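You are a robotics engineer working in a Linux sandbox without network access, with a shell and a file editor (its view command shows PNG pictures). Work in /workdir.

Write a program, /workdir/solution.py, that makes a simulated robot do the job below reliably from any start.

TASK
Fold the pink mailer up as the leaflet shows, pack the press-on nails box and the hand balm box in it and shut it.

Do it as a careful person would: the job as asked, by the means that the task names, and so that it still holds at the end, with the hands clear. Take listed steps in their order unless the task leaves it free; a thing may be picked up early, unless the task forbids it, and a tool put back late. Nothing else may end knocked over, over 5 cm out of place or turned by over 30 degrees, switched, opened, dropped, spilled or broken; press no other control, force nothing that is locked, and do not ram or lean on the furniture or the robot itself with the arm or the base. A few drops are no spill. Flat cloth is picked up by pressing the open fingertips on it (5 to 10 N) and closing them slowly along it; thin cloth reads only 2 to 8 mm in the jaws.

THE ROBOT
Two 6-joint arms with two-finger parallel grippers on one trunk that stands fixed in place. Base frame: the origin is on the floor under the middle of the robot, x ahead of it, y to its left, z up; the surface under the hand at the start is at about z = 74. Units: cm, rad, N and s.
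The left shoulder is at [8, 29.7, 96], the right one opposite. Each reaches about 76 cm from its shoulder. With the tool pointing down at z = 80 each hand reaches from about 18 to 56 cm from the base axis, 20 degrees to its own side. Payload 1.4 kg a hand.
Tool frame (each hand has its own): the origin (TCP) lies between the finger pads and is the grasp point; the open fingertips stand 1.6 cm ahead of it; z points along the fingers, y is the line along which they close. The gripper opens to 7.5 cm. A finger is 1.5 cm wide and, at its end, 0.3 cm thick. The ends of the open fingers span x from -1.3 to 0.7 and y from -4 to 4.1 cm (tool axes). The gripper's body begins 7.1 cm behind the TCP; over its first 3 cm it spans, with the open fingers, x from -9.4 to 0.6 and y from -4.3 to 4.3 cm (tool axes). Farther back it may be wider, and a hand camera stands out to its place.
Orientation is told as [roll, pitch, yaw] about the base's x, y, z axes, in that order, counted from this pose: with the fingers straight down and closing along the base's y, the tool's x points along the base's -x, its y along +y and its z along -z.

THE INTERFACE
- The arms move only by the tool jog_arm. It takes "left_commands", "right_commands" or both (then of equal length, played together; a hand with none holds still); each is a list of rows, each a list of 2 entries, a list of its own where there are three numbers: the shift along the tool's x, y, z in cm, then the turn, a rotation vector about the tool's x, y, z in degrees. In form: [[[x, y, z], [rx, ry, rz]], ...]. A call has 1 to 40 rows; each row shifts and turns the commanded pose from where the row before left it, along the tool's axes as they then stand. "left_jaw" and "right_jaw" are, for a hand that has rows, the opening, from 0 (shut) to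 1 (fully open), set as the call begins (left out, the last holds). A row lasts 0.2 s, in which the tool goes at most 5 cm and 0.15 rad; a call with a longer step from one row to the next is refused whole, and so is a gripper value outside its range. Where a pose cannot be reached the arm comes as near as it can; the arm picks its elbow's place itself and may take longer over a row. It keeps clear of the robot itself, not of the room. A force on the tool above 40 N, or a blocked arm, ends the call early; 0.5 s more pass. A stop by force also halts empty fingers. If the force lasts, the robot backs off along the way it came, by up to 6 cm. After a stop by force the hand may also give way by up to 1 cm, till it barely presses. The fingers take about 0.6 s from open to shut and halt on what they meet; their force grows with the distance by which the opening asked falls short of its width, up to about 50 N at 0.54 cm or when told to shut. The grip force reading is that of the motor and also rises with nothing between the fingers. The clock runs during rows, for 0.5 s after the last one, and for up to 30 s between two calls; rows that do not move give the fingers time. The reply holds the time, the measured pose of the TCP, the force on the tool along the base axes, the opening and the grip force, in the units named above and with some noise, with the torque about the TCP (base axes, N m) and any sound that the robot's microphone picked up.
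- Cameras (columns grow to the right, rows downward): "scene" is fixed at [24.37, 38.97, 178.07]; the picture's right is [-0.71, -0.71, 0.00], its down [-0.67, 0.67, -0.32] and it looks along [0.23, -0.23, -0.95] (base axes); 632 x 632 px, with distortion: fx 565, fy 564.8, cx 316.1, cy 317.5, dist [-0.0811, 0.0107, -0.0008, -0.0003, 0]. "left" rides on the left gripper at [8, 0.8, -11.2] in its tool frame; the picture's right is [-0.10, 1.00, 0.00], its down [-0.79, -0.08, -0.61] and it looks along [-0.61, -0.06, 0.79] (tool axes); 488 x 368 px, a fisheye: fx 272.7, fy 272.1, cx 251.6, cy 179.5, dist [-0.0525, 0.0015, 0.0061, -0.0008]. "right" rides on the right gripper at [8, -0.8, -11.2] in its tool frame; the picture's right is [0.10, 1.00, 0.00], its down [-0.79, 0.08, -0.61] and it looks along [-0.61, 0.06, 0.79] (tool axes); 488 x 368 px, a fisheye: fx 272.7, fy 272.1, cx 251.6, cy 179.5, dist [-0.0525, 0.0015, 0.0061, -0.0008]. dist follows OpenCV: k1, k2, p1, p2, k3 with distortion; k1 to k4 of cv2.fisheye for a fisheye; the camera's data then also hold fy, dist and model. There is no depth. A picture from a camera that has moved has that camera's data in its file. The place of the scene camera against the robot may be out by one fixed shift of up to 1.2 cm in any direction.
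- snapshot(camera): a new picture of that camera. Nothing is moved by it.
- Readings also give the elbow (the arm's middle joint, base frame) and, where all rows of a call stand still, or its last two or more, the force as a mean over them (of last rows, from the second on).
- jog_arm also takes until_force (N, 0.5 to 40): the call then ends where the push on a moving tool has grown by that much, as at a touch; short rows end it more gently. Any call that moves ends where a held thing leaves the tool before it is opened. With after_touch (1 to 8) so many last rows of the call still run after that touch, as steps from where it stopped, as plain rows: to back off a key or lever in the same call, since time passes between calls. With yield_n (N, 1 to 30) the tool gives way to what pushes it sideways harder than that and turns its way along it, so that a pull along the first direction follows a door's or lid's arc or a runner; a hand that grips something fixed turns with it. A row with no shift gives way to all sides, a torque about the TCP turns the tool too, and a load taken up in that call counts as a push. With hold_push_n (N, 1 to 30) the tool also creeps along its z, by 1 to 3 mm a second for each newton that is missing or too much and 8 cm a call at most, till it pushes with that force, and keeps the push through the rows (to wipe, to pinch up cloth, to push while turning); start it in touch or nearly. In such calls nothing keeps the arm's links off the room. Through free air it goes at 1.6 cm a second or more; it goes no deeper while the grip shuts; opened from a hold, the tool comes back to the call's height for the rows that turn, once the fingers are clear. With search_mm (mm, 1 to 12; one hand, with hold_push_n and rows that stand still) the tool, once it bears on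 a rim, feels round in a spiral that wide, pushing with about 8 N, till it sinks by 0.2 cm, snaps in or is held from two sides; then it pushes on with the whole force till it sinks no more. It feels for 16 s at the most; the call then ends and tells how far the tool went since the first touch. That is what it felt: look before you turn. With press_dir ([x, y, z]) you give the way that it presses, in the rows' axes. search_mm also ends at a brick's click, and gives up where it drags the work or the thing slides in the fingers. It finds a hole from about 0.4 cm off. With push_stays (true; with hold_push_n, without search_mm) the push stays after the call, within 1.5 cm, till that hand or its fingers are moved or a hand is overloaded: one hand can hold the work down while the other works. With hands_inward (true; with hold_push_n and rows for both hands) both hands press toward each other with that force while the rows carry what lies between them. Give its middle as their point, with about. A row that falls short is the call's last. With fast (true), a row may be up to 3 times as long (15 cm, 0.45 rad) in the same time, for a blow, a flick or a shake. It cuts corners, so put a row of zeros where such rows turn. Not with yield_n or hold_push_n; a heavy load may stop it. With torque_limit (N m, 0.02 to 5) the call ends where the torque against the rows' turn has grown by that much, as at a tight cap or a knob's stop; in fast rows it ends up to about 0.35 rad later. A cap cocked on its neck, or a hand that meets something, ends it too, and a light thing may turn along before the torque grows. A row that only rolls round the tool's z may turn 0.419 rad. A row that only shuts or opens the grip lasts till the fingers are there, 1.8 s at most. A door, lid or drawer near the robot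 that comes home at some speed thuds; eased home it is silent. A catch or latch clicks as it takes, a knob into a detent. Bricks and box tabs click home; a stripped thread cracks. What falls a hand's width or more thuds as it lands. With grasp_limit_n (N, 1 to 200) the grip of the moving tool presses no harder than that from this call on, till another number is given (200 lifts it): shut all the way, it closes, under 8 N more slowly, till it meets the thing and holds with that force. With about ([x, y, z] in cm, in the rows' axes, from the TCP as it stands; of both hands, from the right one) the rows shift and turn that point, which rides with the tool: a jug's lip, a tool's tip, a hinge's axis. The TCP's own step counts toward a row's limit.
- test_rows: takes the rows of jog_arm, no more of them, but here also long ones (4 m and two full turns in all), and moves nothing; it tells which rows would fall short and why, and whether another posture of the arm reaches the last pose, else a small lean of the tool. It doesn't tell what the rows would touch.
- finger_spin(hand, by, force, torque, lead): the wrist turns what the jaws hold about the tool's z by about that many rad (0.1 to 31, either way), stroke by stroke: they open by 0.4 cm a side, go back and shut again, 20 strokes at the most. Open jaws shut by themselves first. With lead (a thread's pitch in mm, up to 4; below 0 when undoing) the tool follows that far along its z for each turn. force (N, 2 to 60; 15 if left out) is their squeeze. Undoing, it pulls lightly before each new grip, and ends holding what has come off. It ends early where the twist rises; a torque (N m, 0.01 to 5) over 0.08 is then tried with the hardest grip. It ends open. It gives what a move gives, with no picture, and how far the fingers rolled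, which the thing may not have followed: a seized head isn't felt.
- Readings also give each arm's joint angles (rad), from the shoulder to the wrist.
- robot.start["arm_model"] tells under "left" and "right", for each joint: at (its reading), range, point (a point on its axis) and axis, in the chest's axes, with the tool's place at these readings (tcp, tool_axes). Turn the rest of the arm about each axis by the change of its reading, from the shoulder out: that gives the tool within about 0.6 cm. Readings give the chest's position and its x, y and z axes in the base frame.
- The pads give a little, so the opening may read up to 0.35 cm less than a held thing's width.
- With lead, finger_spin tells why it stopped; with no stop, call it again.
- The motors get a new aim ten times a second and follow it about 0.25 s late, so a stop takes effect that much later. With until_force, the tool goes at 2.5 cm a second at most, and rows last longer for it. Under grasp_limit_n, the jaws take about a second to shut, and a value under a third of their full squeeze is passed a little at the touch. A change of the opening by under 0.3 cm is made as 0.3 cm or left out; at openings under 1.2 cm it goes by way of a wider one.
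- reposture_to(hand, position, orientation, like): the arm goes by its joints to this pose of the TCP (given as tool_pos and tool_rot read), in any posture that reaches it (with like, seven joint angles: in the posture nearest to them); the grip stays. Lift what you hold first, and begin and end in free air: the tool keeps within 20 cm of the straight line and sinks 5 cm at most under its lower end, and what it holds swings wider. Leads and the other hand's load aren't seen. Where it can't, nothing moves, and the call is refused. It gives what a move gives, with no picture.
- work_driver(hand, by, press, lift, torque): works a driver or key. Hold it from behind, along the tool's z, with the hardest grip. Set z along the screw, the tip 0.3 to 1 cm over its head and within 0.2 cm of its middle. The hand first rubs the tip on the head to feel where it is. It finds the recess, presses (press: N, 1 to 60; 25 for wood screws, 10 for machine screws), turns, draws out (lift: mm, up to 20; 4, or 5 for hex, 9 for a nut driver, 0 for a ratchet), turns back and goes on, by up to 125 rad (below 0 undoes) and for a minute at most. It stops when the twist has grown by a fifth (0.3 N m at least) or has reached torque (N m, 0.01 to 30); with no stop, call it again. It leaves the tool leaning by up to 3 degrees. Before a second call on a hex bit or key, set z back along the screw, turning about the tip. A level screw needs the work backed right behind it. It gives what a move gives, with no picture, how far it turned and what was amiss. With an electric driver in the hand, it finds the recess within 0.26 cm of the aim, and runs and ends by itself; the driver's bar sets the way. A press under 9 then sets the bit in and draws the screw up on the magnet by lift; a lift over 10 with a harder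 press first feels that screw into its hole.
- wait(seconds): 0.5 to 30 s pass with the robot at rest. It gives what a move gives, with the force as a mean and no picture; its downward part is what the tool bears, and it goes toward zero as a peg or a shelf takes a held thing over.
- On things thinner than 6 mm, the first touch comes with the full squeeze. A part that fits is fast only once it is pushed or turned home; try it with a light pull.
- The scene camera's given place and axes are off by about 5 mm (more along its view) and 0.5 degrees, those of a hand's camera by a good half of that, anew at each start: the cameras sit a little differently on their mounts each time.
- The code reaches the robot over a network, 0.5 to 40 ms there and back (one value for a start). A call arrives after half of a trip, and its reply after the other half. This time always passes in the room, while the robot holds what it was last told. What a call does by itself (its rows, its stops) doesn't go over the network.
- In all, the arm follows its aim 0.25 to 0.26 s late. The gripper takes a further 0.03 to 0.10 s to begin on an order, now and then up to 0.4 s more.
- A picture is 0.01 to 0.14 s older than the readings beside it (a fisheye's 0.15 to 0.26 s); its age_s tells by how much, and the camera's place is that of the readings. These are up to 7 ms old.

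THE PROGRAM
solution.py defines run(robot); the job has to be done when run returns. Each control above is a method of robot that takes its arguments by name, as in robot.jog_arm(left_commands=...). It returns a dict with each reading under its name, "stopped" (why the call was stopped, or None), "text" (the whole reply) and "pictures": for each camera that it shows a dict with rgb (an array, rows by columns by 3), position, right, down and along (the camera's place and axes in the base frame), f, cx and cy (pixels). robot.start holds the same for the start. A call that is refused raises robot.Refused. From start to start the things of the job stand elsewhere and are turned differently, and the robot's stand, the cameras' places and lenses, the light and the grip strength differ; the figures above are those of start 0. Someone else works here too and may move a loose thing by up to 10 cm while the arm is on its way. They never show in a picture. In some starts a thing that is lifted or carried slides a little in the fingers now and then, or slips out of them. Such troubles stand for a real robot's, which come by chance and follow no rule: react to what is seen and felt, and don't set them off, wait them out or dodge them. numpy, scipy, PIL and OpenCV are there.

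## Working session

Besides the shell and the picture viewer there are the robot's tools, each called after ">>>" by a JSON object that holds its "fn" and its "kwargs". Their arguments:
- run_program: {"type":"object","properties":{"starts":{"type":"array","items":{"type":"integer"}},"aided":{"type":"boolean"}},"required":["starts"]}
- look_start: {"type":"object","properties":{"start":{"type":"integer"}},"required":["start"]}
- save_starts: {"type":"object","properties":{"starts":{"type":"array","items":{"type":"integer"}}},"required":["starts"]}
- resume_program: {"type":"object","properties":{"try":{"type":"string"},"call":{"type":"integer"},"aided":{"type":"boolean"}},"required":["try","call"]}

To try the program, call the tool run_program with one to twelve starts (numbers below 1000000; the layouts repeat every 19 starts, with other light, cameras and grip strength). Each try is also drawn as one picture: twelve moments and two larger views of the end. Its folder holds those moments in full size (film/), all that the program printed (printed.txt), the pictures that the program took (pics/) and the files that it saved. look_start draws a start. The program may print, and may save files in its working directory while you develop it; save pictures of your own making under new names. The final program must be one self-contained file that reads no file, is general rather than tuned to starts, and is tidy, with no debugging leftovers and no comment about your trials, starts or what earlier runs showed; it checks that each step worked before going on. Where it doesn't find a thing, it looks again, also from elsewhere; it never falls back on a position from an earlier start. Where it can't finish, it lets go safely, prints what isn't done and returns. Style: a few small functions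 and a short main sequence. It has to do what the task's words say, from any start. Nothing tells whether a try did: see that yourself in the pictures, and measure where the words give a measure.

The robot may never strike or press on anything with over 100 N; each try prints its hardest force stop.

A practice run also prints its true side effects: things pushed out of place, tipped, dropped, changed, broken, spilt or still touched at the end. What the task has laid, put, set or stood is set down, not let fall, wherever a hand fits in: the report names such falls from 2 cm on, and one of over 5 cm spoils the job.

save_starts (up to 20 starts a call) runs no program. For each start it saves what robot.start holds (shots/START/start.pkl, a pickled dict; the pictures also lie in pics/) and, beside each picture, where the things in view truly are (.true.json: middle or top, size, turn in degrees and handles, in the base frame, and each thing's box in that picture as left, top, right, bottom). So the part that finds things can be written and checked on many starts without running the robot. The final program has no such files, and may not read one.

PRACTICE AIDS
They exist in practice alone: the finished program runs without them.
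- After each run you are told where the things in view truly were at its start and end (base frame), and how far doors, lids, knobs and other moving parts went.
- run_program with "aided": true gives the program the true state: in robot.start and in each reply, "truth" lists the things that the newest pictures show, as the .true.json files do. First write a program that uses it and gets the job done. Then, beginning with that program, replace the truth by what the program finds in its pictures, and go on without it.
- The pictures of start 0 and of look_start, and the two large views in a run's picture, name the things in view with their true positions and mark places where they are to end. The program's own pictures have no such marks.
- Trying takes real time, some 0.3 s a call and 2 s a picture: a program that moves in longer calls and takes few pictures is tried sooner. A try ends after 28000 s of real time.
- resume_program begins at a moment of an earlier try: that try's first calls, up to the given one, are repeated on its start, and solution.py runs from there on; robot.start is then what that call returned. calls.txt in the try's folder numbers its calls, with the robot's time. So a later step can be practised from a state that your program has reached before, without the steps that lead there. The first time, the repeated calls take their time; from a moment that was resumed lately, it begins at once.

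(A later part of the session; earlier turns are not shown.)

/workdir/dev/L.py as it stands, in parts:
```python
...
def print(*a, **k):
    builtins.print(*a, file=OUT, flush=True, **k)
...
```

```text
truly, parts that move: pink mailer back wall turns from 90 (shut) to 0 (open) degrees: -0 at the start, -0 to 91.3 on the way, 90.9 at the end; pink mailer lid turns from 90 (shut) to 0 (open) degrees: -0 at the start, -12.3 to 91.5 on the way, 91.5 at the end; pink mailer left back ear turns from 90 (shut) to 0 (open) degrees: 0 at the start, 0 to 172 on the way, 89.7 at the end; pink mailer right back ear turns from 90 (shut) to 0 (open) degrees: 0 at the start, 0 to 172 on the way, 89.5 at the end; pink mailer left outer wall turns from 90 (shut) to 0 (open) degrees: -0 at the start, -0.1 to 90.8 on the way, 89.6 at the end; pink mailer right outer wall turns from 90 (shut) to 0 (open) degrees: -0 at the start, -0.1 to 90.9 on the way, 89.6 at the end; pink mailer left lid wing turns from 90 (shut) to 0 (open) degrees: 0 at the start, -0.7 to 172 on the way, 100.1 at the end; pink mailer right lid wing turns from 90 (shut) to 0 (open) degrees: 0 at the start, 0 to 172 on the way, 99.5 at the end
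The mailer is folded, packed and shut.

start 610957: the program ran to its end; ended at 663 s after 521 calls; force stops 0; side effects: none; picture: runs/084_start610957/film.png
truly, at the start (base frame, cm): pink mailer middle [38.9, 15.9, 74.1], turned -80.0 degrees; press-on nails box middle [49.1, -14.3, 75.6], turned -118.0 degrees; pink mailer inside top [39.3, 16.0, 74.3], turned -80.0 degrees; hand balm box middle [57.3, -18.7, 75.6], turned -118.0 degrees; guest towel middle [33.6, -44.0, 76.1], its own corners [[29.2, -39.2, 74.3], [35.2, -45.5, 74.6], [41.5, -54.0, 74.6], [38.8, -33.4, 74.5]], 35% lying open; pink mailer front wall middle [30.5, 14.4, 74.1], turned to 0.0 degrees (shut 90.0, open 0.0); pink mailer left front ear middle [28.5, 25.7, 74.1], turned to -0.0 degrees (shut 90.0, open 0.0); pink mailer right front ear middle [32.6, 3.1, 74.1], turned to -0.0 degrees (shut 90.0, open 0.0); pink mailer left outer wall middle [36.7, 28.0, 74.1], turned to -0.0 degrees (shut 90.0, open 0.0); pink mailer right outer wall middle [41.1, 3.9, 74.1], turned to -0.0 degrees (shut 90.0, open 0.0); pink mailer left wall top middle [36.1, 31.2, 74.1], turned to 0.0 degrees (shut 90.0, open 0.0); pink mailer back wall middle [47.3, 17.5, 74.1], turned to -0.0 degrees (shut 90.0, open 0.0); pink mailer right wall top middle [41.6, 0.7, 74.1], turned to 0.0 degrees (shut 90.0, open 0.0); pink mailer left inner wall middle [35.5, 34.3, 74.1], turned to 0.0 degrees (shut 90.0, open 0.0); pink mailer left back ear middle [45.1, 28.7, 74.1], turned to 0.0 degrees (shut 90.0, open 0.0); pink mailer right back ear middle [49.2, 6.1, 74.1], turned to 0.0 degrees (shut 90.0, open 0.0)
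truly, at the end (base frame, cm): pink mailer middle [35.7, 14.3, 74.1], turned -87.0 degrees; pink mailer right wall top middle [36.2, 5.3, 80.0], turned to 80.7 degrees (shut 90.0, open 0.0); pink mailer left wall top middle [35.2, 23.3, 80.0], turned to 82.7 degrees (shut 90.0, open 0.0); pink mailer right outer wall middle [36.2, 5.0, 77.1], turned to 89.6 degrees (shut 90.0, open 0.0); pink mailer right inner wall middle [36.2, 5.7, 77.2], turned to 98.5 degrees (shut 90.0, open 0.0); pink mailer left outer wall middle [35.2, 23.6, 77.1], turned to 89.6 degrees (shut 90.0, open 0.0); pink mailer left inner wall middle [35.3, 22.9, 77.2], turned to 96.5 degrees (shut 90.0, open 0.0); pink mailer lid middle [35.7, 14.3, 79.7], turned to 91.2 degrees (shut 90.0, open 0.0); pink mailer front wall middle [30.0, 14.0, 77.0], turned to 89.2 degrees (shut 90.0, open 0.0); pink mailer tuck flap middle [30.3, 14.0, 76.9], turned to 88.4 degrees (shut 90.0, open 0.0); pink mailer back wall middle [41.3, 14.6, 77.1], turned to 91.2 degrees (shut 90.0, open 0.0); order board middle [53.1, -16.4, 74.4], turned -118.0 degrees; staff t-shirt middle [40.6, 68.8, 79.0], its own corners (two of the hem, then the upper outer ends) [[44.9, 78.8, 74.6], [43.1, 75.5, 74.5], [36.6, 78.5, 77.5], [38.1, 78.5, 74.8]], the middle of its top edge [38.4, 63.0, 82.2], 12% lying open; wash tub middle [40.0, 68.5, 78.0], turned 0.0 degrees; guest towel middle [33.6, -44.0, 76.1], its own corners [[29.2, -39.2, 74.3], [35.2, -45.5, 74.6], [41.5, -54.0, 74.6], [38.8, -33.4, 74.5]], 35% lying open
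truly, parts that move: pink mailer front wall turns from 90 (shut) to 0 (open) degrees: 0 at the start, 0 to 160.7 on the way, 89.2 at the end; pink mailer left front ear turns from 90 (shut) to 0 (open) degrees: -0 at the start, -77.5 to 172 on the way, 89.5 at the end; pink mailer right front ear turns from 90 (shut) to 0 (open) degrees: -0 at the start, -77.5 to 172 on the way, 89.5 at the end; pink mailer left outer wall turns from 90 (shut) to 0 (open) degrees: -0 at the start, -0.1 to 90.8 on the way, 89.6 at the end; pink mailer right outer wall turns from 90 (shut) to 0 (open) degrees: -0 at the start, -0.3 to 91 on the way, 89.6 at the end; pink mailer left wall top turns from 90 (shut) to 0 (open) degrees: 0 at the start, 0 to 98.3 on the way, 82.7 at the end; pink mailer back wall turns from 90 (shut) to 0 (open) degrees: -0 at the start, -0.1 to 91.3 on the way, 91.2 at the end; pink mailer right wall top turns from 90 (shut) to 0 (open) degrees: 0 at the start, -0.6 to 98.1 on the way, 80.7 at the end
The mailer is folded, packed and shut.

start 7367: the program ran to its end; ended at 676 s after 523 calls; force stops 1, the hardest at 40 N; side effects: none; picture: runs/084_start7367/film.png
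truly, at the start (base frame, cm): pink mailer middle [40.3, 29.8, 74.1], turned -68.0 degrees; press-on nails box middle [62.0, -13.9, 75.6], turned 97.0 degrees; pink mailer inside top [40.7, 30.0, 74.3], turned -68.0 degrees; hand balm box middle [52.7, -15.1, 75.6], turned 97.0 degrees; guest towel middle [33.6, -34.0, 76.1], its own corners [[29.2, -29.2, 74.3], [35.2, -35.5, 74.6], [41.5, -44.0, 74.6], [38.8, -23.4, 74.5]], 35% lying open; pink mailer front wall middle [32.4, 26.6, 74.1], turned to 0.0 degrees (shut 90.0, open 0.0); pink mailer right front ear middle [36.7, 16.0, 74.1], turned to -0.0 degrees (shut 90.0, open 0.0); pink mailer right outer wall middle [44.8, 18.5, 74.1], turned to -0.0 degrees (shut 90.0, open 0.0); pink mailer left front ear middle [28.2, 37.3, 74.1], turned to -0.0 degrees (shut 90.0, open 0.0); pink mailer right wall top middle [46.1, 15.4, 74.1], turned to 0.0 degrees (shut 90.0, open 0.0); pink mailer right inner wall middle [47.2, 12.5, 74.1], turned to 0.0 degrees (shut 90.0, open 0.0); pink mailer left outer wall middle [35.7, 41.2, 74.1], turned to -0.0 degrees (shut 90.0, open 0.0); pink mailer back wall middle [48.2, 33.0, 74.1], turned to -0.0 degrees (shut 90.0, open 0.0); pink mailer right back ear middle [52.4, 22.3, 74.1], turned to 0.0 degrees (shut 90.0, open 0.0); pink mailer left wall top middle [34.5, 44.2, 74.1], turned to 0.0 degrees (shut 90.0, open 0.0); pink mailer left back ear middle [43.8, 43.6, 74.1], turned to 0.0 degrees (shut 90.0, open 0.0)
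truly, at the end (base frame, cm): pink mailer middle [36.6, 16.5, 74.1], turned -92.0 degrees; pink mailer right wall top middle [36.3, 7.5, 80.0], turned to 82.7 degrees (shut 90.0, open 0.0); pink mailer left wall top middle [36.9, 25.5, 80.0], turned to 81.1 degrees (shut 90.0, open 0.0); pink mailer right outer wall middle [36.3, 7.1, 77.1], turned to 89.6 degrees (shut 90.0, open 0.0); pink mailer left outer wall middle [36.9, 25.8, 77.1], turned to 89.6 degrees (shut 90.0, open 0.0); pink mailer right inner wall middle [36.3, 7.9, 77.2], turned to 96.6 degrees (shut 90.0, open 0.0); pink mailer left inner wall middle [36.9, 25.1, 77.2], turned to 98.1 degrees (shut 90.0, open 0.0); pink mailer lid middle [36.7, 16.5, 79.7], turned to 91.3 degrees (shut 90.0, open 0.0); pink mailer front wall middle [30.9, 16.7, 77.0], turned to 89.3 degrees (shut 90.0, open 0.0); pink mailer tuck flap middle [31.2, 16.7, 76.9], turned to 88.3 degrees (shut 90.0, open 0.0); pink mailer back wall middle [42.2, 16.3, 77.1], turned to 91.2 degrees (shut 90.0, open 0.0); order board middle [57.5, -14.5, 74.4], turned 97.0 degrees; guest towel middle [33.6, -34.0, 76.1], its own corners [[29.2, -29.2, 74.3], [35.2, -35.5, 74.6], [41.5, -44.0, 74.6], [38.8, -23.4, 74.5]], 35% lying open
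truly, parts that move: pink mailer front wall turns from 90 (shut) to 0 (open) degrees: 0 at the start, 0 to 160.3 on the way, 89.3 at the end; pink mailer right front ear turns from 90 (shut) to 0 (open) degrees: -0 at the start, -76.1 to 172 on the way, 89.5 at the end; pink mailer right outer wall turns from 90 (shut) to 0 (open) degrees: -0 at the start, -0.1 to 91 on the way, 89.6 at the end; pink mailer left front ear turns from 90 (shut) to 0 (open) degrees: -0 at the start, -76.1 to 172 on the way, 89.5 at the end; pink mailer right wall top turns from 90 (shut) to 0 (open) degrees: 0 at the start, -0.9 to 98.5 on the way, 82.7 at the end; pink mailer right inner wall turns from 90 (shut) to 0 (open) degrees: 0 at the start, 0 to 105.4 on the way, 96.6 at the end; pink mailer left outer wall turns from 90 (shut) to 0 (open) degrees: -0 at the start, -0.1 to 90.8 on the way, 89.6 at the end; pink mailer back wall turns from 90 (shut) to 0 (open) degrees: -0 at the start, -0.1 to 91.3 on the way, 91.2 at the end
The mailer is folded, packed and shut.

start 651526: the program ran to its end; ended at 693 s after 523 calls; force stops 0; side effects: none; picture: runs/084_start651526/film.png
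truly, at the start (base frame, cm): pink mailer middle [33.1, 16.2, 74.1], turned -129.0 degrees; press-on nails box middle [60.0, -24.6, 75.6], turned -6.0 degrees; pink mailer inside top [33.4, 15.9, 74.3], turned -129.0 degrees; hand balm box middle [61.0, -15.4, 75.6], turned -6.0 degrees; guest towel middle [28.6, -44.0, 76.1], its own corners [[24.2, -39.2, 74.3], [30.2, -45.5, 74.6], [36.5, -54.0, 74.6], [33.8, -33.4, 74.5]], 35% lying open; pink mailer right outer wall middle [25.4, 6.7, 74.1], turned to -0.0 degrees (shut 90.0, open 0.0); pink mailer back wall middle [39.8, 10.8, 74.1], turned to -0.0 degrees (shut 90.0, open 0.0); pink mailer front wall middle [26.5, 21.5, 74.1], turned to 0.0 degrees (shut 90.0, open 0.0); pink mailer right back ear middle [32.4, 2.0, 74.1], turned to 0.0 degrees (shut 90.0, open 0.0); pink mailer right front ear middle [19.3, 12.6, 74.1], turned to -0.0 degrees (shut 90.0, open 0.0); pink mailer right wall top middle [23.4, 4.1, 74.1], turned to 0.0 degrees (shut 90.0, open 0.0); pink mailer right inner wall middle [21.4, 1.7, 74.1], turned to 0.0 degrees (shut 90.0, open 0.0); pink mailer left outer wall middle [40.8, 25.7, 74.1], turned to -0.0 degrees (shut 90.0, open 0.0); pink mailer lid middle [46.3, 5.5, 74.1], turned to -0.0 degrees (shut 90.0, open 0.0); pink mailer left back ear middle [46.9, 19.8, 74.1], turned to 0.0 degrees (shut 90.0, open 0.0); pink mailer left front ear middle [33.8, 30.4, 74.1], turned to -0.0 degrees (shut 90.0, open 0.0)
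truly, at the end (base frame, cm): pink mailer right wall top middle [37.3, 6.1, 80.0], turned to 80.5 degrees (shut 90.0, open 0.0); pink mailer left wall top middle [36.5, 24.1, 80.0], turned to 82.3 degrees (shut 90.0, open 0.0); pink mailer right outer wall middle [37.3, 5.8, 77.1], turned to 89.6 degrees (shut 90.0, open 0.0); pink mailer left outer wall middle [36.5, 24.4, 77.1], turned to 89.6 degrees (shut 90.0, open 0.0); pink mailer right inner wall middle [37.3, 6.5, 77.2], turned to 98.7 degrees (shut 90.0, open 0.0); pink mailer left inner wall middle [36.5, 23.7, 77.2], turned to 97.0 degrees (shut 90.0, open 0.0); pink mailer lid middle [36.9, 15.1, 79.7], turned to 91.4 degrees (shut 90.0, open 0.0); pink mailer front wall middle [31.2, 14.9, 77.0], turned to 89.3 degrees (shut 90.0, open 0.0); order board middle [60.5, -20.2, 74.4], turned -6.0 degrees; wash tub middle [35.0, 68.5, 78.0], turned 0.0 degrees; guest towel middle [28.6, -44.0, 76.1], its own corners [[24.2, -39.2, 74.3], [30.2, -45.5, 74.6], [36.5, -54.0, 74.6], [33.8, -33.4, 74.5]], 35% lying open
truly, parts that move: pink mailer right outer wall turns from 90 (shut) to 0 (open) degrees: -0 at the start, -0.1 to 91.1 on the way, 89.6 at the end; pink mailer back wall turns from 90 (shut) to 0 (open) degrees: -0 at the start, -0 to 91.3 on the way, 91.1 at the end; pink mailer front wall turns from 90 (shut) to 0 (open) degrees: 0 at the start, 0 to 160.5 on the way, 89.3 at the end; pink mailer right back ear turns from 90 (shut) to 0 (open) degrees: 0 at the start, 0 to 172 on the way, 89.5 at the end; pink mailer right front ear turns from 90 (shut) to 0 (open) degrees: -0 at the start, -76.6 to 172 on the way, 89.5 at the end; pink mailer right wall top turns from 90 (shut) to 0 (open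) degrees: 0 at the start, -0.4 to 98.5 on the way, 80.5 at the end; pink mailer right inner wall turns from 90 (shut) to 0 (open) degrees: 0 at the start, 0 to 108.6 on the way, 98.7 at the end; pink mailer left outer wall turns from 90 (shut) to 0 (open) degrees: -0 at the start, -0.1 to 90.9 on the way, 89.6 at the end
The mailer is folded, packed and shut.

start 825472: the program ran to its end; ended at 796 s after 607 calls; force stops 0; side effects: none; picture: runs/084_start825472/film.png
truly, at the start (base frame, cm): pink mailer middle [38.6, 9.8, 74.1], turned -62.0 degrees; press-on nails box middle [60.5, -25.1, 75.6], turned -84.0 degrees; pink mailer inside top [39.0, 10.0, 74.3], turned -62.0 degrees; hand balm box middle [69.8, -24.2, 75.6], turned -84.0 degrees; guest towel middle [33.6, -49.0, 76.1], its own corners [[29.2, -44.2, 74.3], [35.2, -50.5, 74.6], [41.5, -59.0, 74.6], [38.8, -38.4, 74.5]], 35% lying open; pink mailer front wall middle [31.1, 5.7, 74.1], turned to 0.0 degrees (shut 90.0, open 0.0); pink mailer left front ear middle [25.8, 15.9, 74.1], turned to -0.0 degrees (shut 90.0, open 0.0); pink mailer left outer wall middle [32.8, 20.6, 74.1], turned to -0.0 degrees (shut 90.0, open 0.0); pink mailer left wall top middle [31.3, 23.4, 74.1], turned to 0.0 degrees (shut 90.0, open 0.0); pink mailer right front ear middle [36.7, -4.3, 74.1], turned to -0.0 degrees (shut 90.0, open 0.0); pink mailer back wall middle [46.2, 13.8, 74.1], turned to -0.0 degrees (shut 90.0, open 0.0); pink mailer right outer wall middle [44.4, -1.0, 74.1], turned to -0.0 degrees (shut 90.0, open 0.0); pink mailer left inner wall middle [29.8, 26.2, 74.1], turned to 0.0 degrees (shut 90.0, open 0.0); pink mailer left back ear middle [40.6, 23.9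, 74.1], turned to 0.0 degrees (shut 90.0, open 0.0); pink mailer right wall top middle [46.0, -3.9, 74.1], turned to 0.0 degrees (shut 90.0, open 0.0); pink mailer right back ear middle [51.5, 3.7, 74.1], turned to 0.0 degrees (shut 90.0, open 0.0)
truly, at the end (base frame, cm): pink mailer left wall top middle [34.9, 23.6, 80.0], turned to 82.7 degrees (shut 90.0, open 0.0); pink mailer right wall top middle [35.1, 5.5, 80.0], turned to 81.6 degrees (shut 90.0, open 0.0); pink mailer left outer wall middle [34.9, 23.9, 77.1], turned to 89.6 degrees (shut 90.0, open 0.0); pink mailer right outer wall middle [35.1, 5.2, 77.1], turned to 89.6 degrees (shut 90.0, open 0.0); pink mailer left inner wall middle [34.9, 23.2, 77.2], turned to 96.6 degrees (shut 90.0, open 0.0); pink mailer right inner wall middle [35.1, 5.9, 77.2], turned to 97.6 degrees (shut 90.0, open 0.0); pink mailer lid middle [35.0, 14.5, 79.7], turned to 91.4 degrees (shut 90.0, open 0.0); pink mailer front wall middle [29.3, 14.5, 77.0], turned to 89.3 degrees (shut 90.0, open 0.0); pink mailer tuck flap middle [29.6, 14.5, 76.9], turned to 88.2 degrees (shut 90.0, open 0.0); pink mailer back wall middle [40.6, 14.6, 77.1], turned to 91.0 degrees (shut 90.0, open 0.0); staff t-shirt middle [40.6, 63.8, 79.0], its own corners (two of the hem, then the upper outer ends) [[44.9, 73.8, 74.6], [43.1, 70.5, 74.5], [36.6, 73.5, 77.5], [38.1, 73.5, 74.8]], the middle of its top edge [38.4, 58.0, 82.2], 12% lying open; wash tub middle [40.0, 63.5, 78.0], turned 0.0 degrees; order board middle [64.9, -24.7, 74.4], turned -84.0 degrees
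truly, parts that move: pink mailer front wall turns from 90 (shut) to 0 (open) degrees: 0 at the start, 0 to 160.9 on the way, 89.3 at the end; pink mailer left front ear turns from 90 (shut) to 0 (open) degrees: -0 at the start, -78 to 172 on the way, 89.5 at the end; pink mailer left outer wall turns from 90 (shut) to 0 (open) degrees: -0 at the start, -0.1 to 90.7 on the way, 89.6 at the end; pink mailer left wall top turns from 90 (shut) to 0 (open) degrees: 0 at the start, 0 to 98.6 on the way, 82.7 at the end; pink mailer right front ear turns from 90 (shut) to 0 (open) degrees: -0 at the start, -78 to 172 on the way, 89.5 at the end; pink mailer back wall turns from 90 (shut) to 0 (open) degrees: -0 at the start, -0 to 91.3 on the way, 91 at the end; pink mailer right outer wall turns from 90 (shut) to 0 (open) degrees: -0 at the start, -0 to 90.7 on the way, 89.6 at the end; pink mailer left inner wall turns from 90 (shut) to 0 (open) degrees: 0 at the start, -0.6 to 106.1 on the way, 96.6 at the end
The mailer is folded, packed and shut.

start 398506: the program ran to its end; ended at 691 s after 523 calls; force stops 0; side effects: none; picture: runs/084_start398506/film.png
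truly, at the start (base frame, cm): pink mailer middle [34.7, 26.0, 74.1], turned -59.0 degrees; press-on nails box middle [57.0, -14.2, 75.6], turned 16.0 degrees; pink mailer inside top [35.0, 26.2, 74.3], turned -59.0 degrees; hand balm box middle [54.5, -5.2, 75.6], turned 16.0 degrees; guest towel middle [28.6, -39.0, 76.1], its own corners [[24.2, -34.2, 74.3], [30.2, -40.5, 74.6], [36.5, -49.0, 74.6], [33.8, -28.4, 74.5]], 35% lying open; pink mailer front wall middle [27.3, 21.7, 74.1], turned to 0.0 degrees (shut 90.0, open 0.0); pink mailer left front ear middle [21.6, 31.6, 74.1], turned to -0.0 degrees (shut 90.0, open 0.0); pink mailer left outer wall middle [28.4, 36.6, 74.1], turned to -0.0 degrees (shut 90.0, open 0.0); pink mailer back wall middle [42.1, 30.4, 74.1], turned to -0.0 degrees (shut 90.0, open 0.0); pink mailer right front ear middle [33.3, 11.8, 74.1], turned to -0.0 degrees (shut 90.0, open 0.0); pink mailer right outer wall middle [40.9, 15.5, 74.1], turned to -0.0 degrees (shut 90.0, open 0.0); pink mailer left wall top middle [26.8, 39.3, 74.1], turned to 0.0 degrees (shut 90.0, open 0.0); pink mailer left back ear middle [36.1, 40.2, 74.1], turned to 0.0 degrees (shut 90.0, open 0.0); pink mailer right wall top middle [42.6, 12.7, 74.1], turned to 0.0 degrees (shut 90.0, open 0.0); pink mailer right back ear middle [47.8, 20.4, 74.1], turned to 0.0 degrees (shut 90.0, open 0.0); pink mailer left inner wall middle [25.2, 42.1, 74.1], turned to 0.0 degrees (shut 90.0, open 0.0)
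truly, at the end (base frame, cm): pink mailer middle [35.5, 14.6, 74.1], turned -87.0 degrees; pink mailer right wall top middle [36.0, 5.5, 80.0], turned to 81.4 degrees (shut 90.0, open 0.0); pink mailer left wall top middle [35.1, 23.6, 80.0], turned to 81.5 degrees (shut 90.0, open 0.0); pink mailer right outer wall middle [36.0, 5.2, 77.1], turned to 89.6 degrees (shut 90.0, open 0.0); pink mailer left outer wall middle [35.1, 23.9, 77.1], turned to 89.6 degrees (shut 90.0, open 0.0); pink mailer right inner wall middle [35.9, 5.9, 77.2], turned to 97.9 degrees (shut 90.0, open 0.0); pink mailer left inner wall middle [35.2, 23.2, 77.2], turned to 97.7 degrees (shut 90.0, open 0.0); pink mailer lid middle [35.6, 14.6, 79.7], turned to 91.2 degrees (shut 90.0, open 0.0); pink mailer front wall middle [29.9, 14.3, 77.0], turned to 89.2 degrees (shut 90.0, open 0.0); pink mailer tuck flap middle [30.2, 14.3, 76.9], turned to 88.4 degrees (shut 90.0, open 0.0); pink mailer back wall middle [41.1, 14.8, 77.1], turned to 91.2 degrees (shut 90.0, open 0.0); order board middle [55.7, -10.2, 74.4], turned 17.0 degrees; guest towel middle [28.6, -39.0, 76.1], its own corners [[24.2, -34.2, 74.3], [30.2, -40.5, 74.6], [36.5, -49.0, 74.6], [33.8, -28.4, 74.5]], 35% lying open; staff t-shirt middle [35.6, 73.8, 79.0], its own corners (two of the hem, then the upper outer ends) [[39.9, 83.8, 74.6], [38.1, 80.5, 74.5], [31.6, 83.5, 77.5], [33.1, 83.5, 74.8]], the middle of its top edge [33.4, 68.0, 82.2], 12% lying open; wash tub middle [35.0, 73.5, 78.0], turned 0.0 degrees
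truly, parts that move: pink mailer front wall turns from 90 (shut) to 0 (open) degrees: 0 at the start, 0 to 160.5 on the way, 89.2 at the end; pink mailer left front ear turns from 90 (shut) to 0 (open) degrees: -0 at the start, -76.7 to 172 on the way, 89.5 at the end; pink mailer left outer wall turns from 90 (shut) to 0 (open) degrees: -0 at the start, -0.1 to 90.7 on the way, 89.6 at the end; pink mailer back wall turns from 90 (shut) to 0 (open) degrees: -0 at the start, -0 to 91.3 on the way, 91.2 at the end; pink mailer right front ear turns from 90 (shut) to 0 (open) degrees: -0 at the start, -76.7 to 172 on the way, 89.5 at the end; pink mailer right outer wall turns from 90 (shut) to 0 (open) degrees: -0 at the start, -0.1 to 90.8 on the way, 89.6 at the end; pink mailer left wall top turns from 90 (shut) to 0 (open) degrees: 0 at the start, -0.1 to 98.8 on the way, 81.5 at the end; pink mailer left back ear turns from 90 (shut) to 0 (open) degrees: 0 at the start, 0 to 172 on the way, 89.5 at the end
The mailer is folded, packed and shut.

start 246738: the program ran to its end; ended at 647 s after 510 calls; force stops 0; side effects: none; picture: runs/084_start246738/film.png
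truly, at the start (base frame, cm): pink mailer middle [41.3, 6.8, 74.1], turned -120.0 degrees; press-on nails box middle [57.3, -21.1, 75.6], turned -113.0 degrees; pink mailer inside top [41.7, 6.6, 74.3], turned -120.0 degrees; hand balm box middle [65.9, -24.7, 75.6], turned -113.0 degrees; pink mailer front wall middle [33.9, 11.1, 74.1], turned to 0.0 degrees (shut 90.0, open 0.0); pink mailer right inner wall middle [31.9, -9.3, 74.1], turned to 0.0 degrees (shut 90.0, open 0.0); pink mailer right front ear middle [28.3, 1.1, 74.1], turned to -0.0 degrees (shut 90.0, open 0.0); pink mailer right wall top middle [33.5, -6.6, 74.1], turned to 0.0 degrees (shut 90.0, open 0.0); pink mailer left front ear middle [39.8, 21.0, 74.1], turned to -0.0 degrees (shut 90.0, open 0.0); pink mailer right back ear middle [42.8, -7.3, 74.1], turned to 0.0 degrees (shut 90.0, open 0.0); pink mailer right outer wall middle [35.2, -3.8, 74.1], turned to -0.0 degrees (shut 90.0, open 0.0); pink mailer left outer wall middle [47.5, 17.4, 74.1], turned to -0.0 degrees (shut 90.0, open 0.0); pink mailer right lid wing middle [50.9, -10.7, 74.1], turned to 0.0 degrees (shut 90.0, open 0.0); pink mailer back wall middle [48.7, 2.5, 74.1], turned to -0.0 degrees (shut 90.0, open 0.0); pink mailer left wall top middle [49.1, 20.2, 74.1], turned to 0.0 degrees (shut 90.0, open 0.0); pink mailer left inner wall middle [50.7, 23.0, 74.1], turned to 0.0 degrees (shut 90.0, open 0.0)
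truly, at the end (base frame, cm): pink mailer left wall top middle [36.6, 23.4, 80.0], turned to 82.8 degrees (shut 90.0, open 0.0); pink mailer right wall top middle [37.3, 5.4, 80.0], turned to 81.7 degrees (shut 90.0, open 0.0); pink mailer left outer wall middle [36.6, 23.7, 77.1], turned to 89.6 degrees (shut 90.0, open 0.0); pink mailer right outer wall middle [37.3, 5.1, 77.1], turned to 89.6 degrees (shut 90.0, open 0.0); pink mailer left inner wall middle [36.6, 23.0, 77.2], turned to 96.4 degrees (shut 90.0, open 0.0); pink mailer right inner wall middle [37.3, 5.8, 77.2], turned to 97.5 degrees (shut 90.0, open 0.0); pink mailer front wall middle [31.3, 14.2, 77.0], turned to 89.3 degrees (shut 90.0, open 0.0); pink mailer lid middle [37.0, 14.4, 79.7], turned to 91.3 degrees (shut 90.0, open 0.0); pink mailer tuck flap middle [31.6, 14.2, 76.9], turned to 88.3 degrees (shut 90.0, open 0.0); pink mailer back wall middle [42.5, 14.6, 77.1], turned to 91.1 degrees (shut 90.0, open 0.0); staff t-shirt middle [40.6, 63.8, 79.0], its own corners (two of the hem, then the upper outer ends) [[44.9, 73.8, 74.6], [43.1, 70.5, 74.5], [36.6, 73.5, 77.5], [38.1, 73.5, 74.8]], the middle of its top edge [38.4, 58.0, 82.2], 12% lying open; wash tub middle [40.0, 63.5, 78.0], turned 0.0 degrees; order board middle [61.5, -22.8, 74.4], turned -113.0 degrees
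truly, parts that move: pink mailer front wall turns from 90 (shut) to 0 (open) degrees: 0 at the start, 0 to 160.2 on the way, 89.3 at the end; pink mailer right inner wall turns from 90 (shut) to 0 (open) degrees: 0 at the start, 0 to 105.3 on the way, 97.5 at the end; pink mailer right front ear turns from 90 (shut) to 0 (open) degrees: -0 at the start, -75.8 to 172 on the way, 89.5 at the end; pink mailer right wall top turns from 90 (shut) to 0 (open) degrees: 0 at the start, -0.2 to 98.5 on the way, 81.7 at the end; pink mailer left front ear turns from 90 (shut) to 0 (open) degrees: -0 at the start, -75.8 to 172 on the way, 89.5 at the end; pink mailer right back ear turns from 90 (shut) to 0 (open) degrees: 0 at the start, 0 to 172 on the way, 89.5 at the end; pink mailer right outer wall turns from 90 (shut) to 0 (open) degrees: -0 at the start, -0.7 to 90.8 on the way, 89.6 at the end; pink mailer left outer wall turns from 90 (shut) to 0 (open) degrees: -0 at the start, -0.1 to 90.8 on the way, 89.6 at the end
The mailer is folded, packed and shut.

start 575083: the program ran to its end; ended at 641 s after 497 calls; force stops 1, the hardest at 40 N; side effects: none; picture: runs/084_start575083/film.png
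truly, at the start (base frame, cm): pink mailer middle [23.1, 21.4, 74.1], turned -75.0 degrees; press-on nails box middle [42.0, -9.3, 75.6], turned -92.0 degrees; pink mailer inside top [23.5, 21.5, 74.3], turned -75.0 degrees; hand balm box middle [51.3, -9.6, 75.6], turned -92.0 degrees; guest towel middle [23.6, -39.0, 76.1], its own corners [[19.2, -34.2, 74.3], [25.2, -40.5, 74.6], [31.5, -49.0, 74.6], [28.8, -28.4, 74.5]], 35% lying open; pink mailer back wall middle [31.3, 23.7, 74.1], turned to -0.0 degrees (shut 90.0, open 0.0); pink mailer left back ear middle [28.2, 34.7, 74.1], turned to 0.0 degrees (shut 90.0, open 0.0); pink mailer lid middle [39.4, 25.9, 74.1], turned to -0.0 degrees (shut 90.0, open 0.0); pink mailer left outer wall middle [19.8, 33.2, 74.1], turned to -0.0 degrees (shut 90.0, open 0.0); pink mailer left lid wing middle [36.8, 35.9, 74.1], turned to 0.0 degrees (shut 90.0, open 0.0); pink mailer left wall top middle [19.0, 36.3, 74.1], turned to 0.0 degrees (shut 90.0, open 0.0); pink mailer right back ear middle [34.2, 12.5, 74.1], turned to 0.0 degrees (shut 90.0, open 0.0); pink mailer front wall middle [14.9, 19.1, 74.1], turned to 0.0 degrees (shut 90.0, open 0.0); pink mailer left inner wall middle [18.1, 39.4, 74.1], turned to 0.0 degrees (shut 90.0, open 0.0); pink mailer right lid wing middle [42.2, 15.9, 74.1], turned to 0.0 degrees (shut 90.0, open 0.0); pink mailer right outer wall middle [26.3, 9.6, 74.1], turned to -0.0 degrees (shut 90.0, open 0.0)
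truly, at the end (base frame, cm): pink mailer left wall top middle [34.5, 23.6, 80.0], turned to 81.7 degrees (shut 90.0, open 0.0); pink mailer right wall top middle [35.3, 5.6, 80.0], turned to 81.2 degrees (shut 90.0, open 0.0); pink mailer left outer wall middle [34.5, 24.0, 77.1], turned to 89.6 degrees (shut 90.0, open 0.0); pink mailer right outer wall middle [35.3, 5.3, 77.1], turned to 89.6 degrees (shut 90.0, open 0.0); pink mailer left inner wall middle [34.6, 23.2, 77.2], turned to 97.5 degrees (shut 90.0, open 0.0); pink mailer right inner wall middle [35.3, 6.0, 77.2], turned to 98.0 degrees (shut 90.0, open 0.0); pink mailer front wall middle [29.2, 14.4, 77.0], turned to 89.2 degrees (shut 90.0, open 0.0); pink mailer lid middle [34.9, 14.6, 79.7], turned to 91.2 degrees (shut 90.0, open 0.0); order board middle [46.5, -9.5, 74.4], turned -92.0 degrees; guest towel middle [23.6, -39.0, 76.1], its own corners [[19.2, -34.2, 74.3], [25.2, -40.5, 74.6], [31.5, -49.0, 74.6], [28.8, -28.4, 74.5]], 35% lying open; staff t-shirt middle [30.6, 73.8, 79.0], its own corners (two of the hem, then the upper outer ends) [[34.9, 83.8, 74.6], [33.1, 80.5, 74.5], [26.6, 83.5, 77.5], [28.1, 83.5, 74.8]], the middle of its top edge [28.4, 68.0, 82.2], 12% lying open; wash tub middle [30.0, 73.5, 78.0], turned 0.0 degrees
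truly, parts that move: pink mailer back wall turns from 90 (shut) to 0 (open) degrees: -0 at the start, -0 to 91.3 on the way, 91.2 at the end; pink mailer left back ear turns from 90 (shut) to 0 (open) degrees: 0 at the start, 0 to 172 on the way, 89.5 at the end; pink mailer lid turns from 90 (shut) to 0 (open) degrees: -0 at the start, -13.3 to 91.2 on the way, 91.2 at the end; pink mailer left outer wall turns from 90 (shut) to 0 (open) degrees: -0 at the start, -0.1 to 90.8 on the way, 89.6 at the end; pink mailer left lid wing turns from 90 (shut) to 0 (open) degrees: 0 at the start, 0 to 172 on the way, 100 at the end; pink mailer left wall top turns from 90 (shut) to 0 (open) degrees: 0 at the start, 0 to 98.6 on the way, 81.7 at the end; pink mailer right back ear turns from 90 (shut) to 0 (open) degrees: 0 at the start, 0 to 172 on the way, 89.5 at the end; pink mailer front wall turns from 90 (shut) to 0 (open) degrees: 0 at the start, 0 to 160.6 on the way, 89.2 at the end
The mailer is folded, packed and shut.

start 622898: the program ran to its end; ended at 648 s after 497 calls; force stops 0; side effects: none; picture: runs/084_start622898/film.png
truly, at the start (base frame, cm): pink mailer middle [41.9, 27.5, 74.1], turned -104.0 degrees; press-on nails box middle [47.8, -6.7, 75.6], turned 169.0 degrees; pink mailer inside top [42.2, 27.4, 74.3], turned -104.0 degrees; hand balm box middle [46.1, -15.8, 75.6], turned 169.0 degrees; guest towel middle [33.6, -34.0, 76.1], its own corners [[29.2, -29.2, 74.3], [35.2, -35.5, 74.6], [41.5, -44.0, 74.6], [38.8, -23.4, 74.5]], 35% lying open; pink mailer left front ear middle [36.4, 40.6, 74.1], turned to -0.0 degrees (shut 90.0, open 0.0); staff t-shirt middle [40.6, 78.8, 79.0], its own corners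 (two of the hem, then the upper outer ends) [[44.9, 88.8, 74.6], [43.1, 85.5, 74.5], [36.6, 88.5, 77.5], [38.1, 88.5, 74.8]], the middle of its top edge [38.4, 73.0, 82.2], 12% lying open; wash tub middle [40.0, 78.5, 78.0], turned 0.0 degrees; pink mailer left inner wall middle [46.2, 45.6, 74.1], turned to 0.0 degrees (shut 90.0, open 0.0); pink mailer left wall top middle [45.5, 42.5, 74.1], turned to 0.0 degrees (shut 90.0, open 0.0); pink mailer left outer wall middle [44.7, 39.4, 74.1], turned to -0.0 degrees (shut 90.0, open 0.0); pink mailer front wall middle [33.6, 29.5, 74.1], turned to 0.0 degrees (shut 90.0, open 0.0); order board middle [47.0, -11.1, 74.4], turned 169.0 degrees; pink mailer left back ear middle [52.7, 36.7, 74.1], turned to 0.0 degrees (shut 90.0, open 0.0); pink mailer right front ear middle [31.0, 18.3, 74.1], turned to -0.0 degrees (shut 90.0, open 0.0)
truly, at the end (base frame, cm): pink mailer middle [35.8, 14.4, 74.1], turned -87.0 degrees; pink mailer right wall top middle [36.2, 5.4, 80.0], turned to 81.0 degrees (shut 90.0, open 0.0); pink mailer left wall top middle [35.3, 23.4, 80.0], turned to 82.9 degrees (shut 90.0, open 0.0); pink mailer right outer wall middle [36.2, 5.1, 77.1], turned to 89.6 degrees (shut 90.0, open 0.0); pink mailer left outer wall middle [35.3, 23.8, 77.1], turned to 89.6 degrees (shut 90.0, open 0.0); pink mailer right inner wall middle [36.2, 5.8, 77.2], turned to 98.2 degrees (shut 90.0, open 0.0); pink mailer left inner wall middle [35.4, 23.1, 77.2], turned to 96.3 degrees (shut 90.0, open 0.0); pink mailer lid middle [35.8, 14.4, 79.7], turned to 91.5 degrees (shut 90.0, open 0.0); pink mailer front wall middle [30.1, 14.2, 77.0], turned to 89.4 degrees (shut 90.0, open 0.0); pink mailer tuck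 flap middle [30.4, 14.2, 76.9], turned to 88.1 degrees (shut 90.0, open 0.0); order board middle [47.0, -11.1, 74.4], turned 169.0 degrees; pink mailer back wall middle [41.4, 14.7, 77.1], turned to 90.9 degrees (shut 90.0, open 0.0); guest towel middle [33.6, -34.0, 76.1], its own corners [[29.2, -29.2, 74.3], [35.2, -35.5, 74.6], [41.5, -44.0, 74.6], [38.8, -23.4, 74.5]], 35% lying open
truly, parts that move: pink mailer left front ear turns from 90 (shut) to 0 (open) degrees: -0 at the start, -77.5 to 172 on the way, 89.5 at the end; pink mailer left inner wall turns from 90 (shut) to 0 (open) degrees: 0 at the start, 0 to 106.2 on the way, 96.3 at the end; pink mailer left wall top turns from 90 (shut) to 0 (open) degrees: 0 at the start, -0.5 to 98.6 on the way, 82.9 at the end; pink mailer left outer wall turns from 90 (shut) to 0 (open) degrees: -0 at the start, -0.2 to 90.8 on the way, 89.6 at the end; pink mailer front wall turns from 90 (shut) to 0 (open) degrees: 0 at the start, 0 to 160.8 on the way, 89.4 at the end; pink mailer left back ear turns from 90 (shut) to 0 (open) degrees: 0 at the start, 0 to 172 on the way, 89.5 at the end; pink mailer right front ear turns from 90 (shut) to 0 (open) degrees: -0 at the start, -77.5 to 172 on the way, 89.5 at the end; pink mailer right wall top turns from 90 (shut) to 0 (open) degrees: 0 at the start, -0.3 to 98.7 on the way, 81 at the end
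The mailer is folded, packed and shut.

start 688544: the program ran to its end; ended at 652 s after 500 calls; force stops 0; side effects: none; picture: runs/084_start688544/film.png
truly, at the start (base frame, cm): pink mailer middle [28.9, 16.5, 74.1], turned -118.0 degrees; press-on nails box middle [40.5, -13.8, 75.6], turned -125.0 degrees; pink mailer inside top [29.2, 16.3, 74.3], turned -118.0 degrees; hand balm box middle [48.1, -19.1, 75.6], turned -125.0 degrees; pink mailer back wall middle [36.4, 12.4, 74.1], turned to -0.0 degrees (shut 90.0, open 0.0); pink mailer right outer wall middle [23.1, 5.6, 74.1], turned to -0.0 degrees (shut 90.0, open 0.0); pink mailer right back ear middle [30.9, 2.4, 74.1], turned to 0.0 degrees (shut 90.0, open 0.0); pink mailer front wall middle [21.3, 20.5, 74.1], turned to 0.0 degrees (shut 90.0, open 0.0); guest towel middle [23.6, -39.0, 76.1], its own corners [[19.2, -34.2, 74.3], [25.2, -40.5, 74.6], [31.5, -49.0, 74.6], [28.8, -28.4, 74.5]], 35% lying open; pink mailer right wall top middle [21.6, 2.8, 74.1], turned to 0.0 degrees (shut 90.0, open 0.0); pink mailer lid middle [43.8, 8.5, 74.1], turned to -0.0 degrees (shut 90.0, open 0.0); pink mailer left back ear middle [41.7, 22.6, 74.1], turned to 0.0 degrees (shut 90.0, open 0.0); pink mailer left outer wall middle [34.6, 27.3, 74.1], turned to -0.0 degrees (shut 90.0, open 0.0); pink mailer right front ear middle [16.0, 10.3, 74.1], turned to -0.0 degrees (shut 90.0, open 0.0); pink mailer right lid wing middle [39.0, -0.7, 74.1], turned to 0.0 degrees (shut 90.0, open 0.0); pink mailer right inner wall middle [20.1, 0.0, 74.1], turned to 0.0 degrees (shut 90.0, open 0.0)
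truly, at the end (base frame, cm): pink mailer left wall top middle [34.8, 23.2, 80.0], turned to 82.0 degrees (shut 90.0, open 0.0); pink mailer right wall top middle [35.0, 5.2, 80.0], turned to 81.1 degrees (shut 90.0, open 0.0); pink mailer left outer wall middle [34.7, 23.5, 77.1], turned to 89.6 degrees (shut 90.0, open 0.0); pink mailer right outer wall middle [35.0, 4.8, 77.1], turned to 89.6 degrees (shut 90.0, open 0.0); pink mailer left inner wall middle [34.8, 22.8, 77.2], turned to 97.3 degrees (shut 90.0, open 0.0); pink mailer right inner wall middle [35.0, 5.5, 77.2], turned to 98.1 degrees (shut 90.0, open 0.0); pink mailer lid middle [34.9, 14.2, 79.7], turned to 91.4 degrees (shut 90.0, open 0.0); pink mailer front wall middle [29.2, 14.1, 77.0], turned to 89.4 degrees (shut 90.0, open 0.0); order board middle [44.1, -16.3, 74.4], turned -125.0 degrees; guest towel middle [23.6, -39.0, 76.1], its own corners [[19.2, -34.2, 74.3], [25.2, -40.5, 74.6], [31.5, -49.0, 74.6], [28.8, -28.4, 74.5]], 35% lying open; staff t-shirt middle [30.6, 73.8, 79.0], its own corners (two of the hem, then the upper outer ends) [[34.9, 83.8, 74.6], [33.1, 80.5, 74.5], [26.6, 83.5, 77.5], [28.1, 83.5, 74.8]], the middle of its top edge [28.4, 68.0, 82.2], 12% lying open; wash tub middle [30.0, 73.5, 78.0], turned 0.0 degrees
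truly, parts that move: pink mailer back wall turns from 90 (shut) to 0 (open) degrees: -0 at the start, -0 to 91.3 on the way, 91 at the end; pink mailer right outer wall turns from 90 (shut) to 0 (open) degrees: -0 at the start, -0.1 to 90.7 on the way, 89.6 at the end; pink mailer right back ear turns from 90 (shut) to 0 (open) degrees: 0 at the start, 0 to 172 on the way, 89.5 at the end; pink mailer front wall turns from 90 (shut) to 0 (open) degrees: 0 at the start, 0 to 160.7 on the way, 89.4 at the end; pink mailer right wall top turns from 90 (shut) to 0 (open) degrees: 0 at the start, 0 to 98.6 on the way, 81.1 at the end; pink mailer lid turns from 90 (shut) to 0 (open) degrees: -0 at the start, -12.8 to 91.4 on the way, 91.4 at the end; pink mailer left back ear turns from 90 (shut) to 0 (open) degrees: 0 at the start, 0 to 172 on the way, 89.6 at the end; pink mailer left outer wall turns from 90 (shut) to 0 (open) degrees: -0 at the start, -0.1 to 90.7 on the way, 89.6 at the end
The mailer is folded, packed and shut.
```

```bash
cd /workdir; cat > /tmp/m4.py <<'E'
import glob,os,cv2,numpy as np
tiles=[]
def tile(f,s):
    im=cv2.resize(cv2.imread(f),(300,226)); cv2.putText(im,s+' '+os.path.basename(f)[:3],(4,18),0,0.6,(0,255,255),2); return im
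for d in sorted(glob.glob('runs/084_*')):
    s=d.split('start')[1]
    n=sorted(int(os.path.basename(f)[:3]) for f in glob.glob(d+'/pics/*_right.png'))
    after=[k for k in n if k-1 in n]
    print(s,after)
    tiles+= [tile(f'{d}/pics/{after[-1]:03d}_right.png',s), tile(f'{d}/pics/{n[-1]:03d}_right.png',s)]
cv2.imwrite('v/a.png',np.vstack([np.hstack(tiles[i:i+6]) for i in range(0,len(tiles),6)]))
for s in (912780,825472,7367,575083):
    print(s,' '.join(os.path.basename(f)[:5].replace('_','') for f in sorted(glob.glob(f'runs/084_start{s}/pics/*.png'))))
E
python3 /tmp/m4.py
```

```text
246738 [401, 434]
355020 [398, 420]
398506 [425, 447]
48382 [421, 443]
575083 [398, 420]
610957 [424, 446]
622898 [399, 421]
651526 [426, 448]
688544 [402, 424]
7367 [424, 446]
825472 [466, 532]
912780 [489, 511]
912780 000l 000r 000s 003s 004s 008s 012s 016s 020s 024s 028s 030l 031r 034l 035r 037l 038r 039s 043r 054s 055l 056r 060s 064s 070r 081l 091s 092l 093r 097l 107s 108l 109r 113l 123s 124l 125r 129l 140l 150l 160l 169s 170l 171r 175l 184s 185l 186r 211s 212l 213r 237s 238l 239r 263s 264l 265r 287s 288l 289r 311s 312l 313r 331s 332l 333r 345s 346r 350s 351r 361s 362l 367s 368l 382s 383l 404s 405r 410s 411r 425s 426r 448s 449l 454s 455l 461s 462l 463r 466s 467l 470s 474r 478s 479l 486s 487l 488r 489r 492s 496r 500s 501l 508s 509l 510r 511r 514s 515l 516r 546s 547l 548r 578s 579l 580r 600s 601l 602r 621s 622l 623r
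825472 000l 000r 000s 003s 004s 008s 012s 016s 020s 024s 028s 030l 031r 034l 035r 037l 038r 039s 043r 055l 066l 076s 077l 078r 082l 092s 093l 094r 098l 108s 109l 110r 114l 125l 135l 145s 146l 147r 171s 172l 173r 198s 199l 200r 225s 226l 227r 249s 250l 251r 273s 274l 275r 293s 294l 295r 308s 309r 313s 314r 324s 325l 330s 331l 345s 346l 368s 369r 374s 375r 389s 390r 414s 415l 420s 421l 427s 428l 429r 432s 433l 436s 440r 447s 451r 455s 456l 463s 464l 465r 466r 469s 473r 480s 484r 491s 495r 502s 506r 513s 517r 521s 522l 529s 530l 531r 532r 535s 536l 537r 567s 568l 569r 599s 600l 601r 621s 622l 623r 642s 643l 644r
7367 000l 000r 000s 003s 004s 009s 013s 015l 016r 019l 020r 022l 023r 024s 028r 038s 039l 040r 044r 056l 067l 078l 089l 099s 100l 101r 126s 127l 128r 153s 154l 155r 181s 182l 183r 206s 207l 208r 231s 232l 233r 251s 252l 253r 266s 267r 271s 272r 282s 283l 288s 289l 304s 305l 327s 328r 333s 334r 349s 350r 372s 373l 378s 379l 385s 386l 387r 390s 391l 394s 398r 405s 409r 413s 414l 421s 422l 423r 424r 427s 431r 435s 436l 443s 444l 445r 446r 449s 450l 451r 481s 482l 483r 513s 514l 515r 535s 536l 537r 557s 558l 559r
575083 000l 000r 000s 003s 004s 008s 012s 014l 015r 018l 019r 021l 022r 023s 027l 038l 049l 061l 072l 082s 083l 084r 110s 111l 112r 138s 139l 140r 165s 166l 167r 190s 191l 192r 215s 216l 217r 236s 237l 238r 251s 252r 256s 257r 267s 268l 273s 274l 289s 290l 312s 313r 318s 319r 334s 335r 357s 358l 363s 364l 370s 371l 372r 375s 376l 379s 383r 387s 388l 395s 396l 397r 398r 401s 405r 409s 410l 417s 418l 419r 420r 423s 424l 425r 455s 456l 457r 487s 488l 489r 510s 511l 512r 533s 534l 535r
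```

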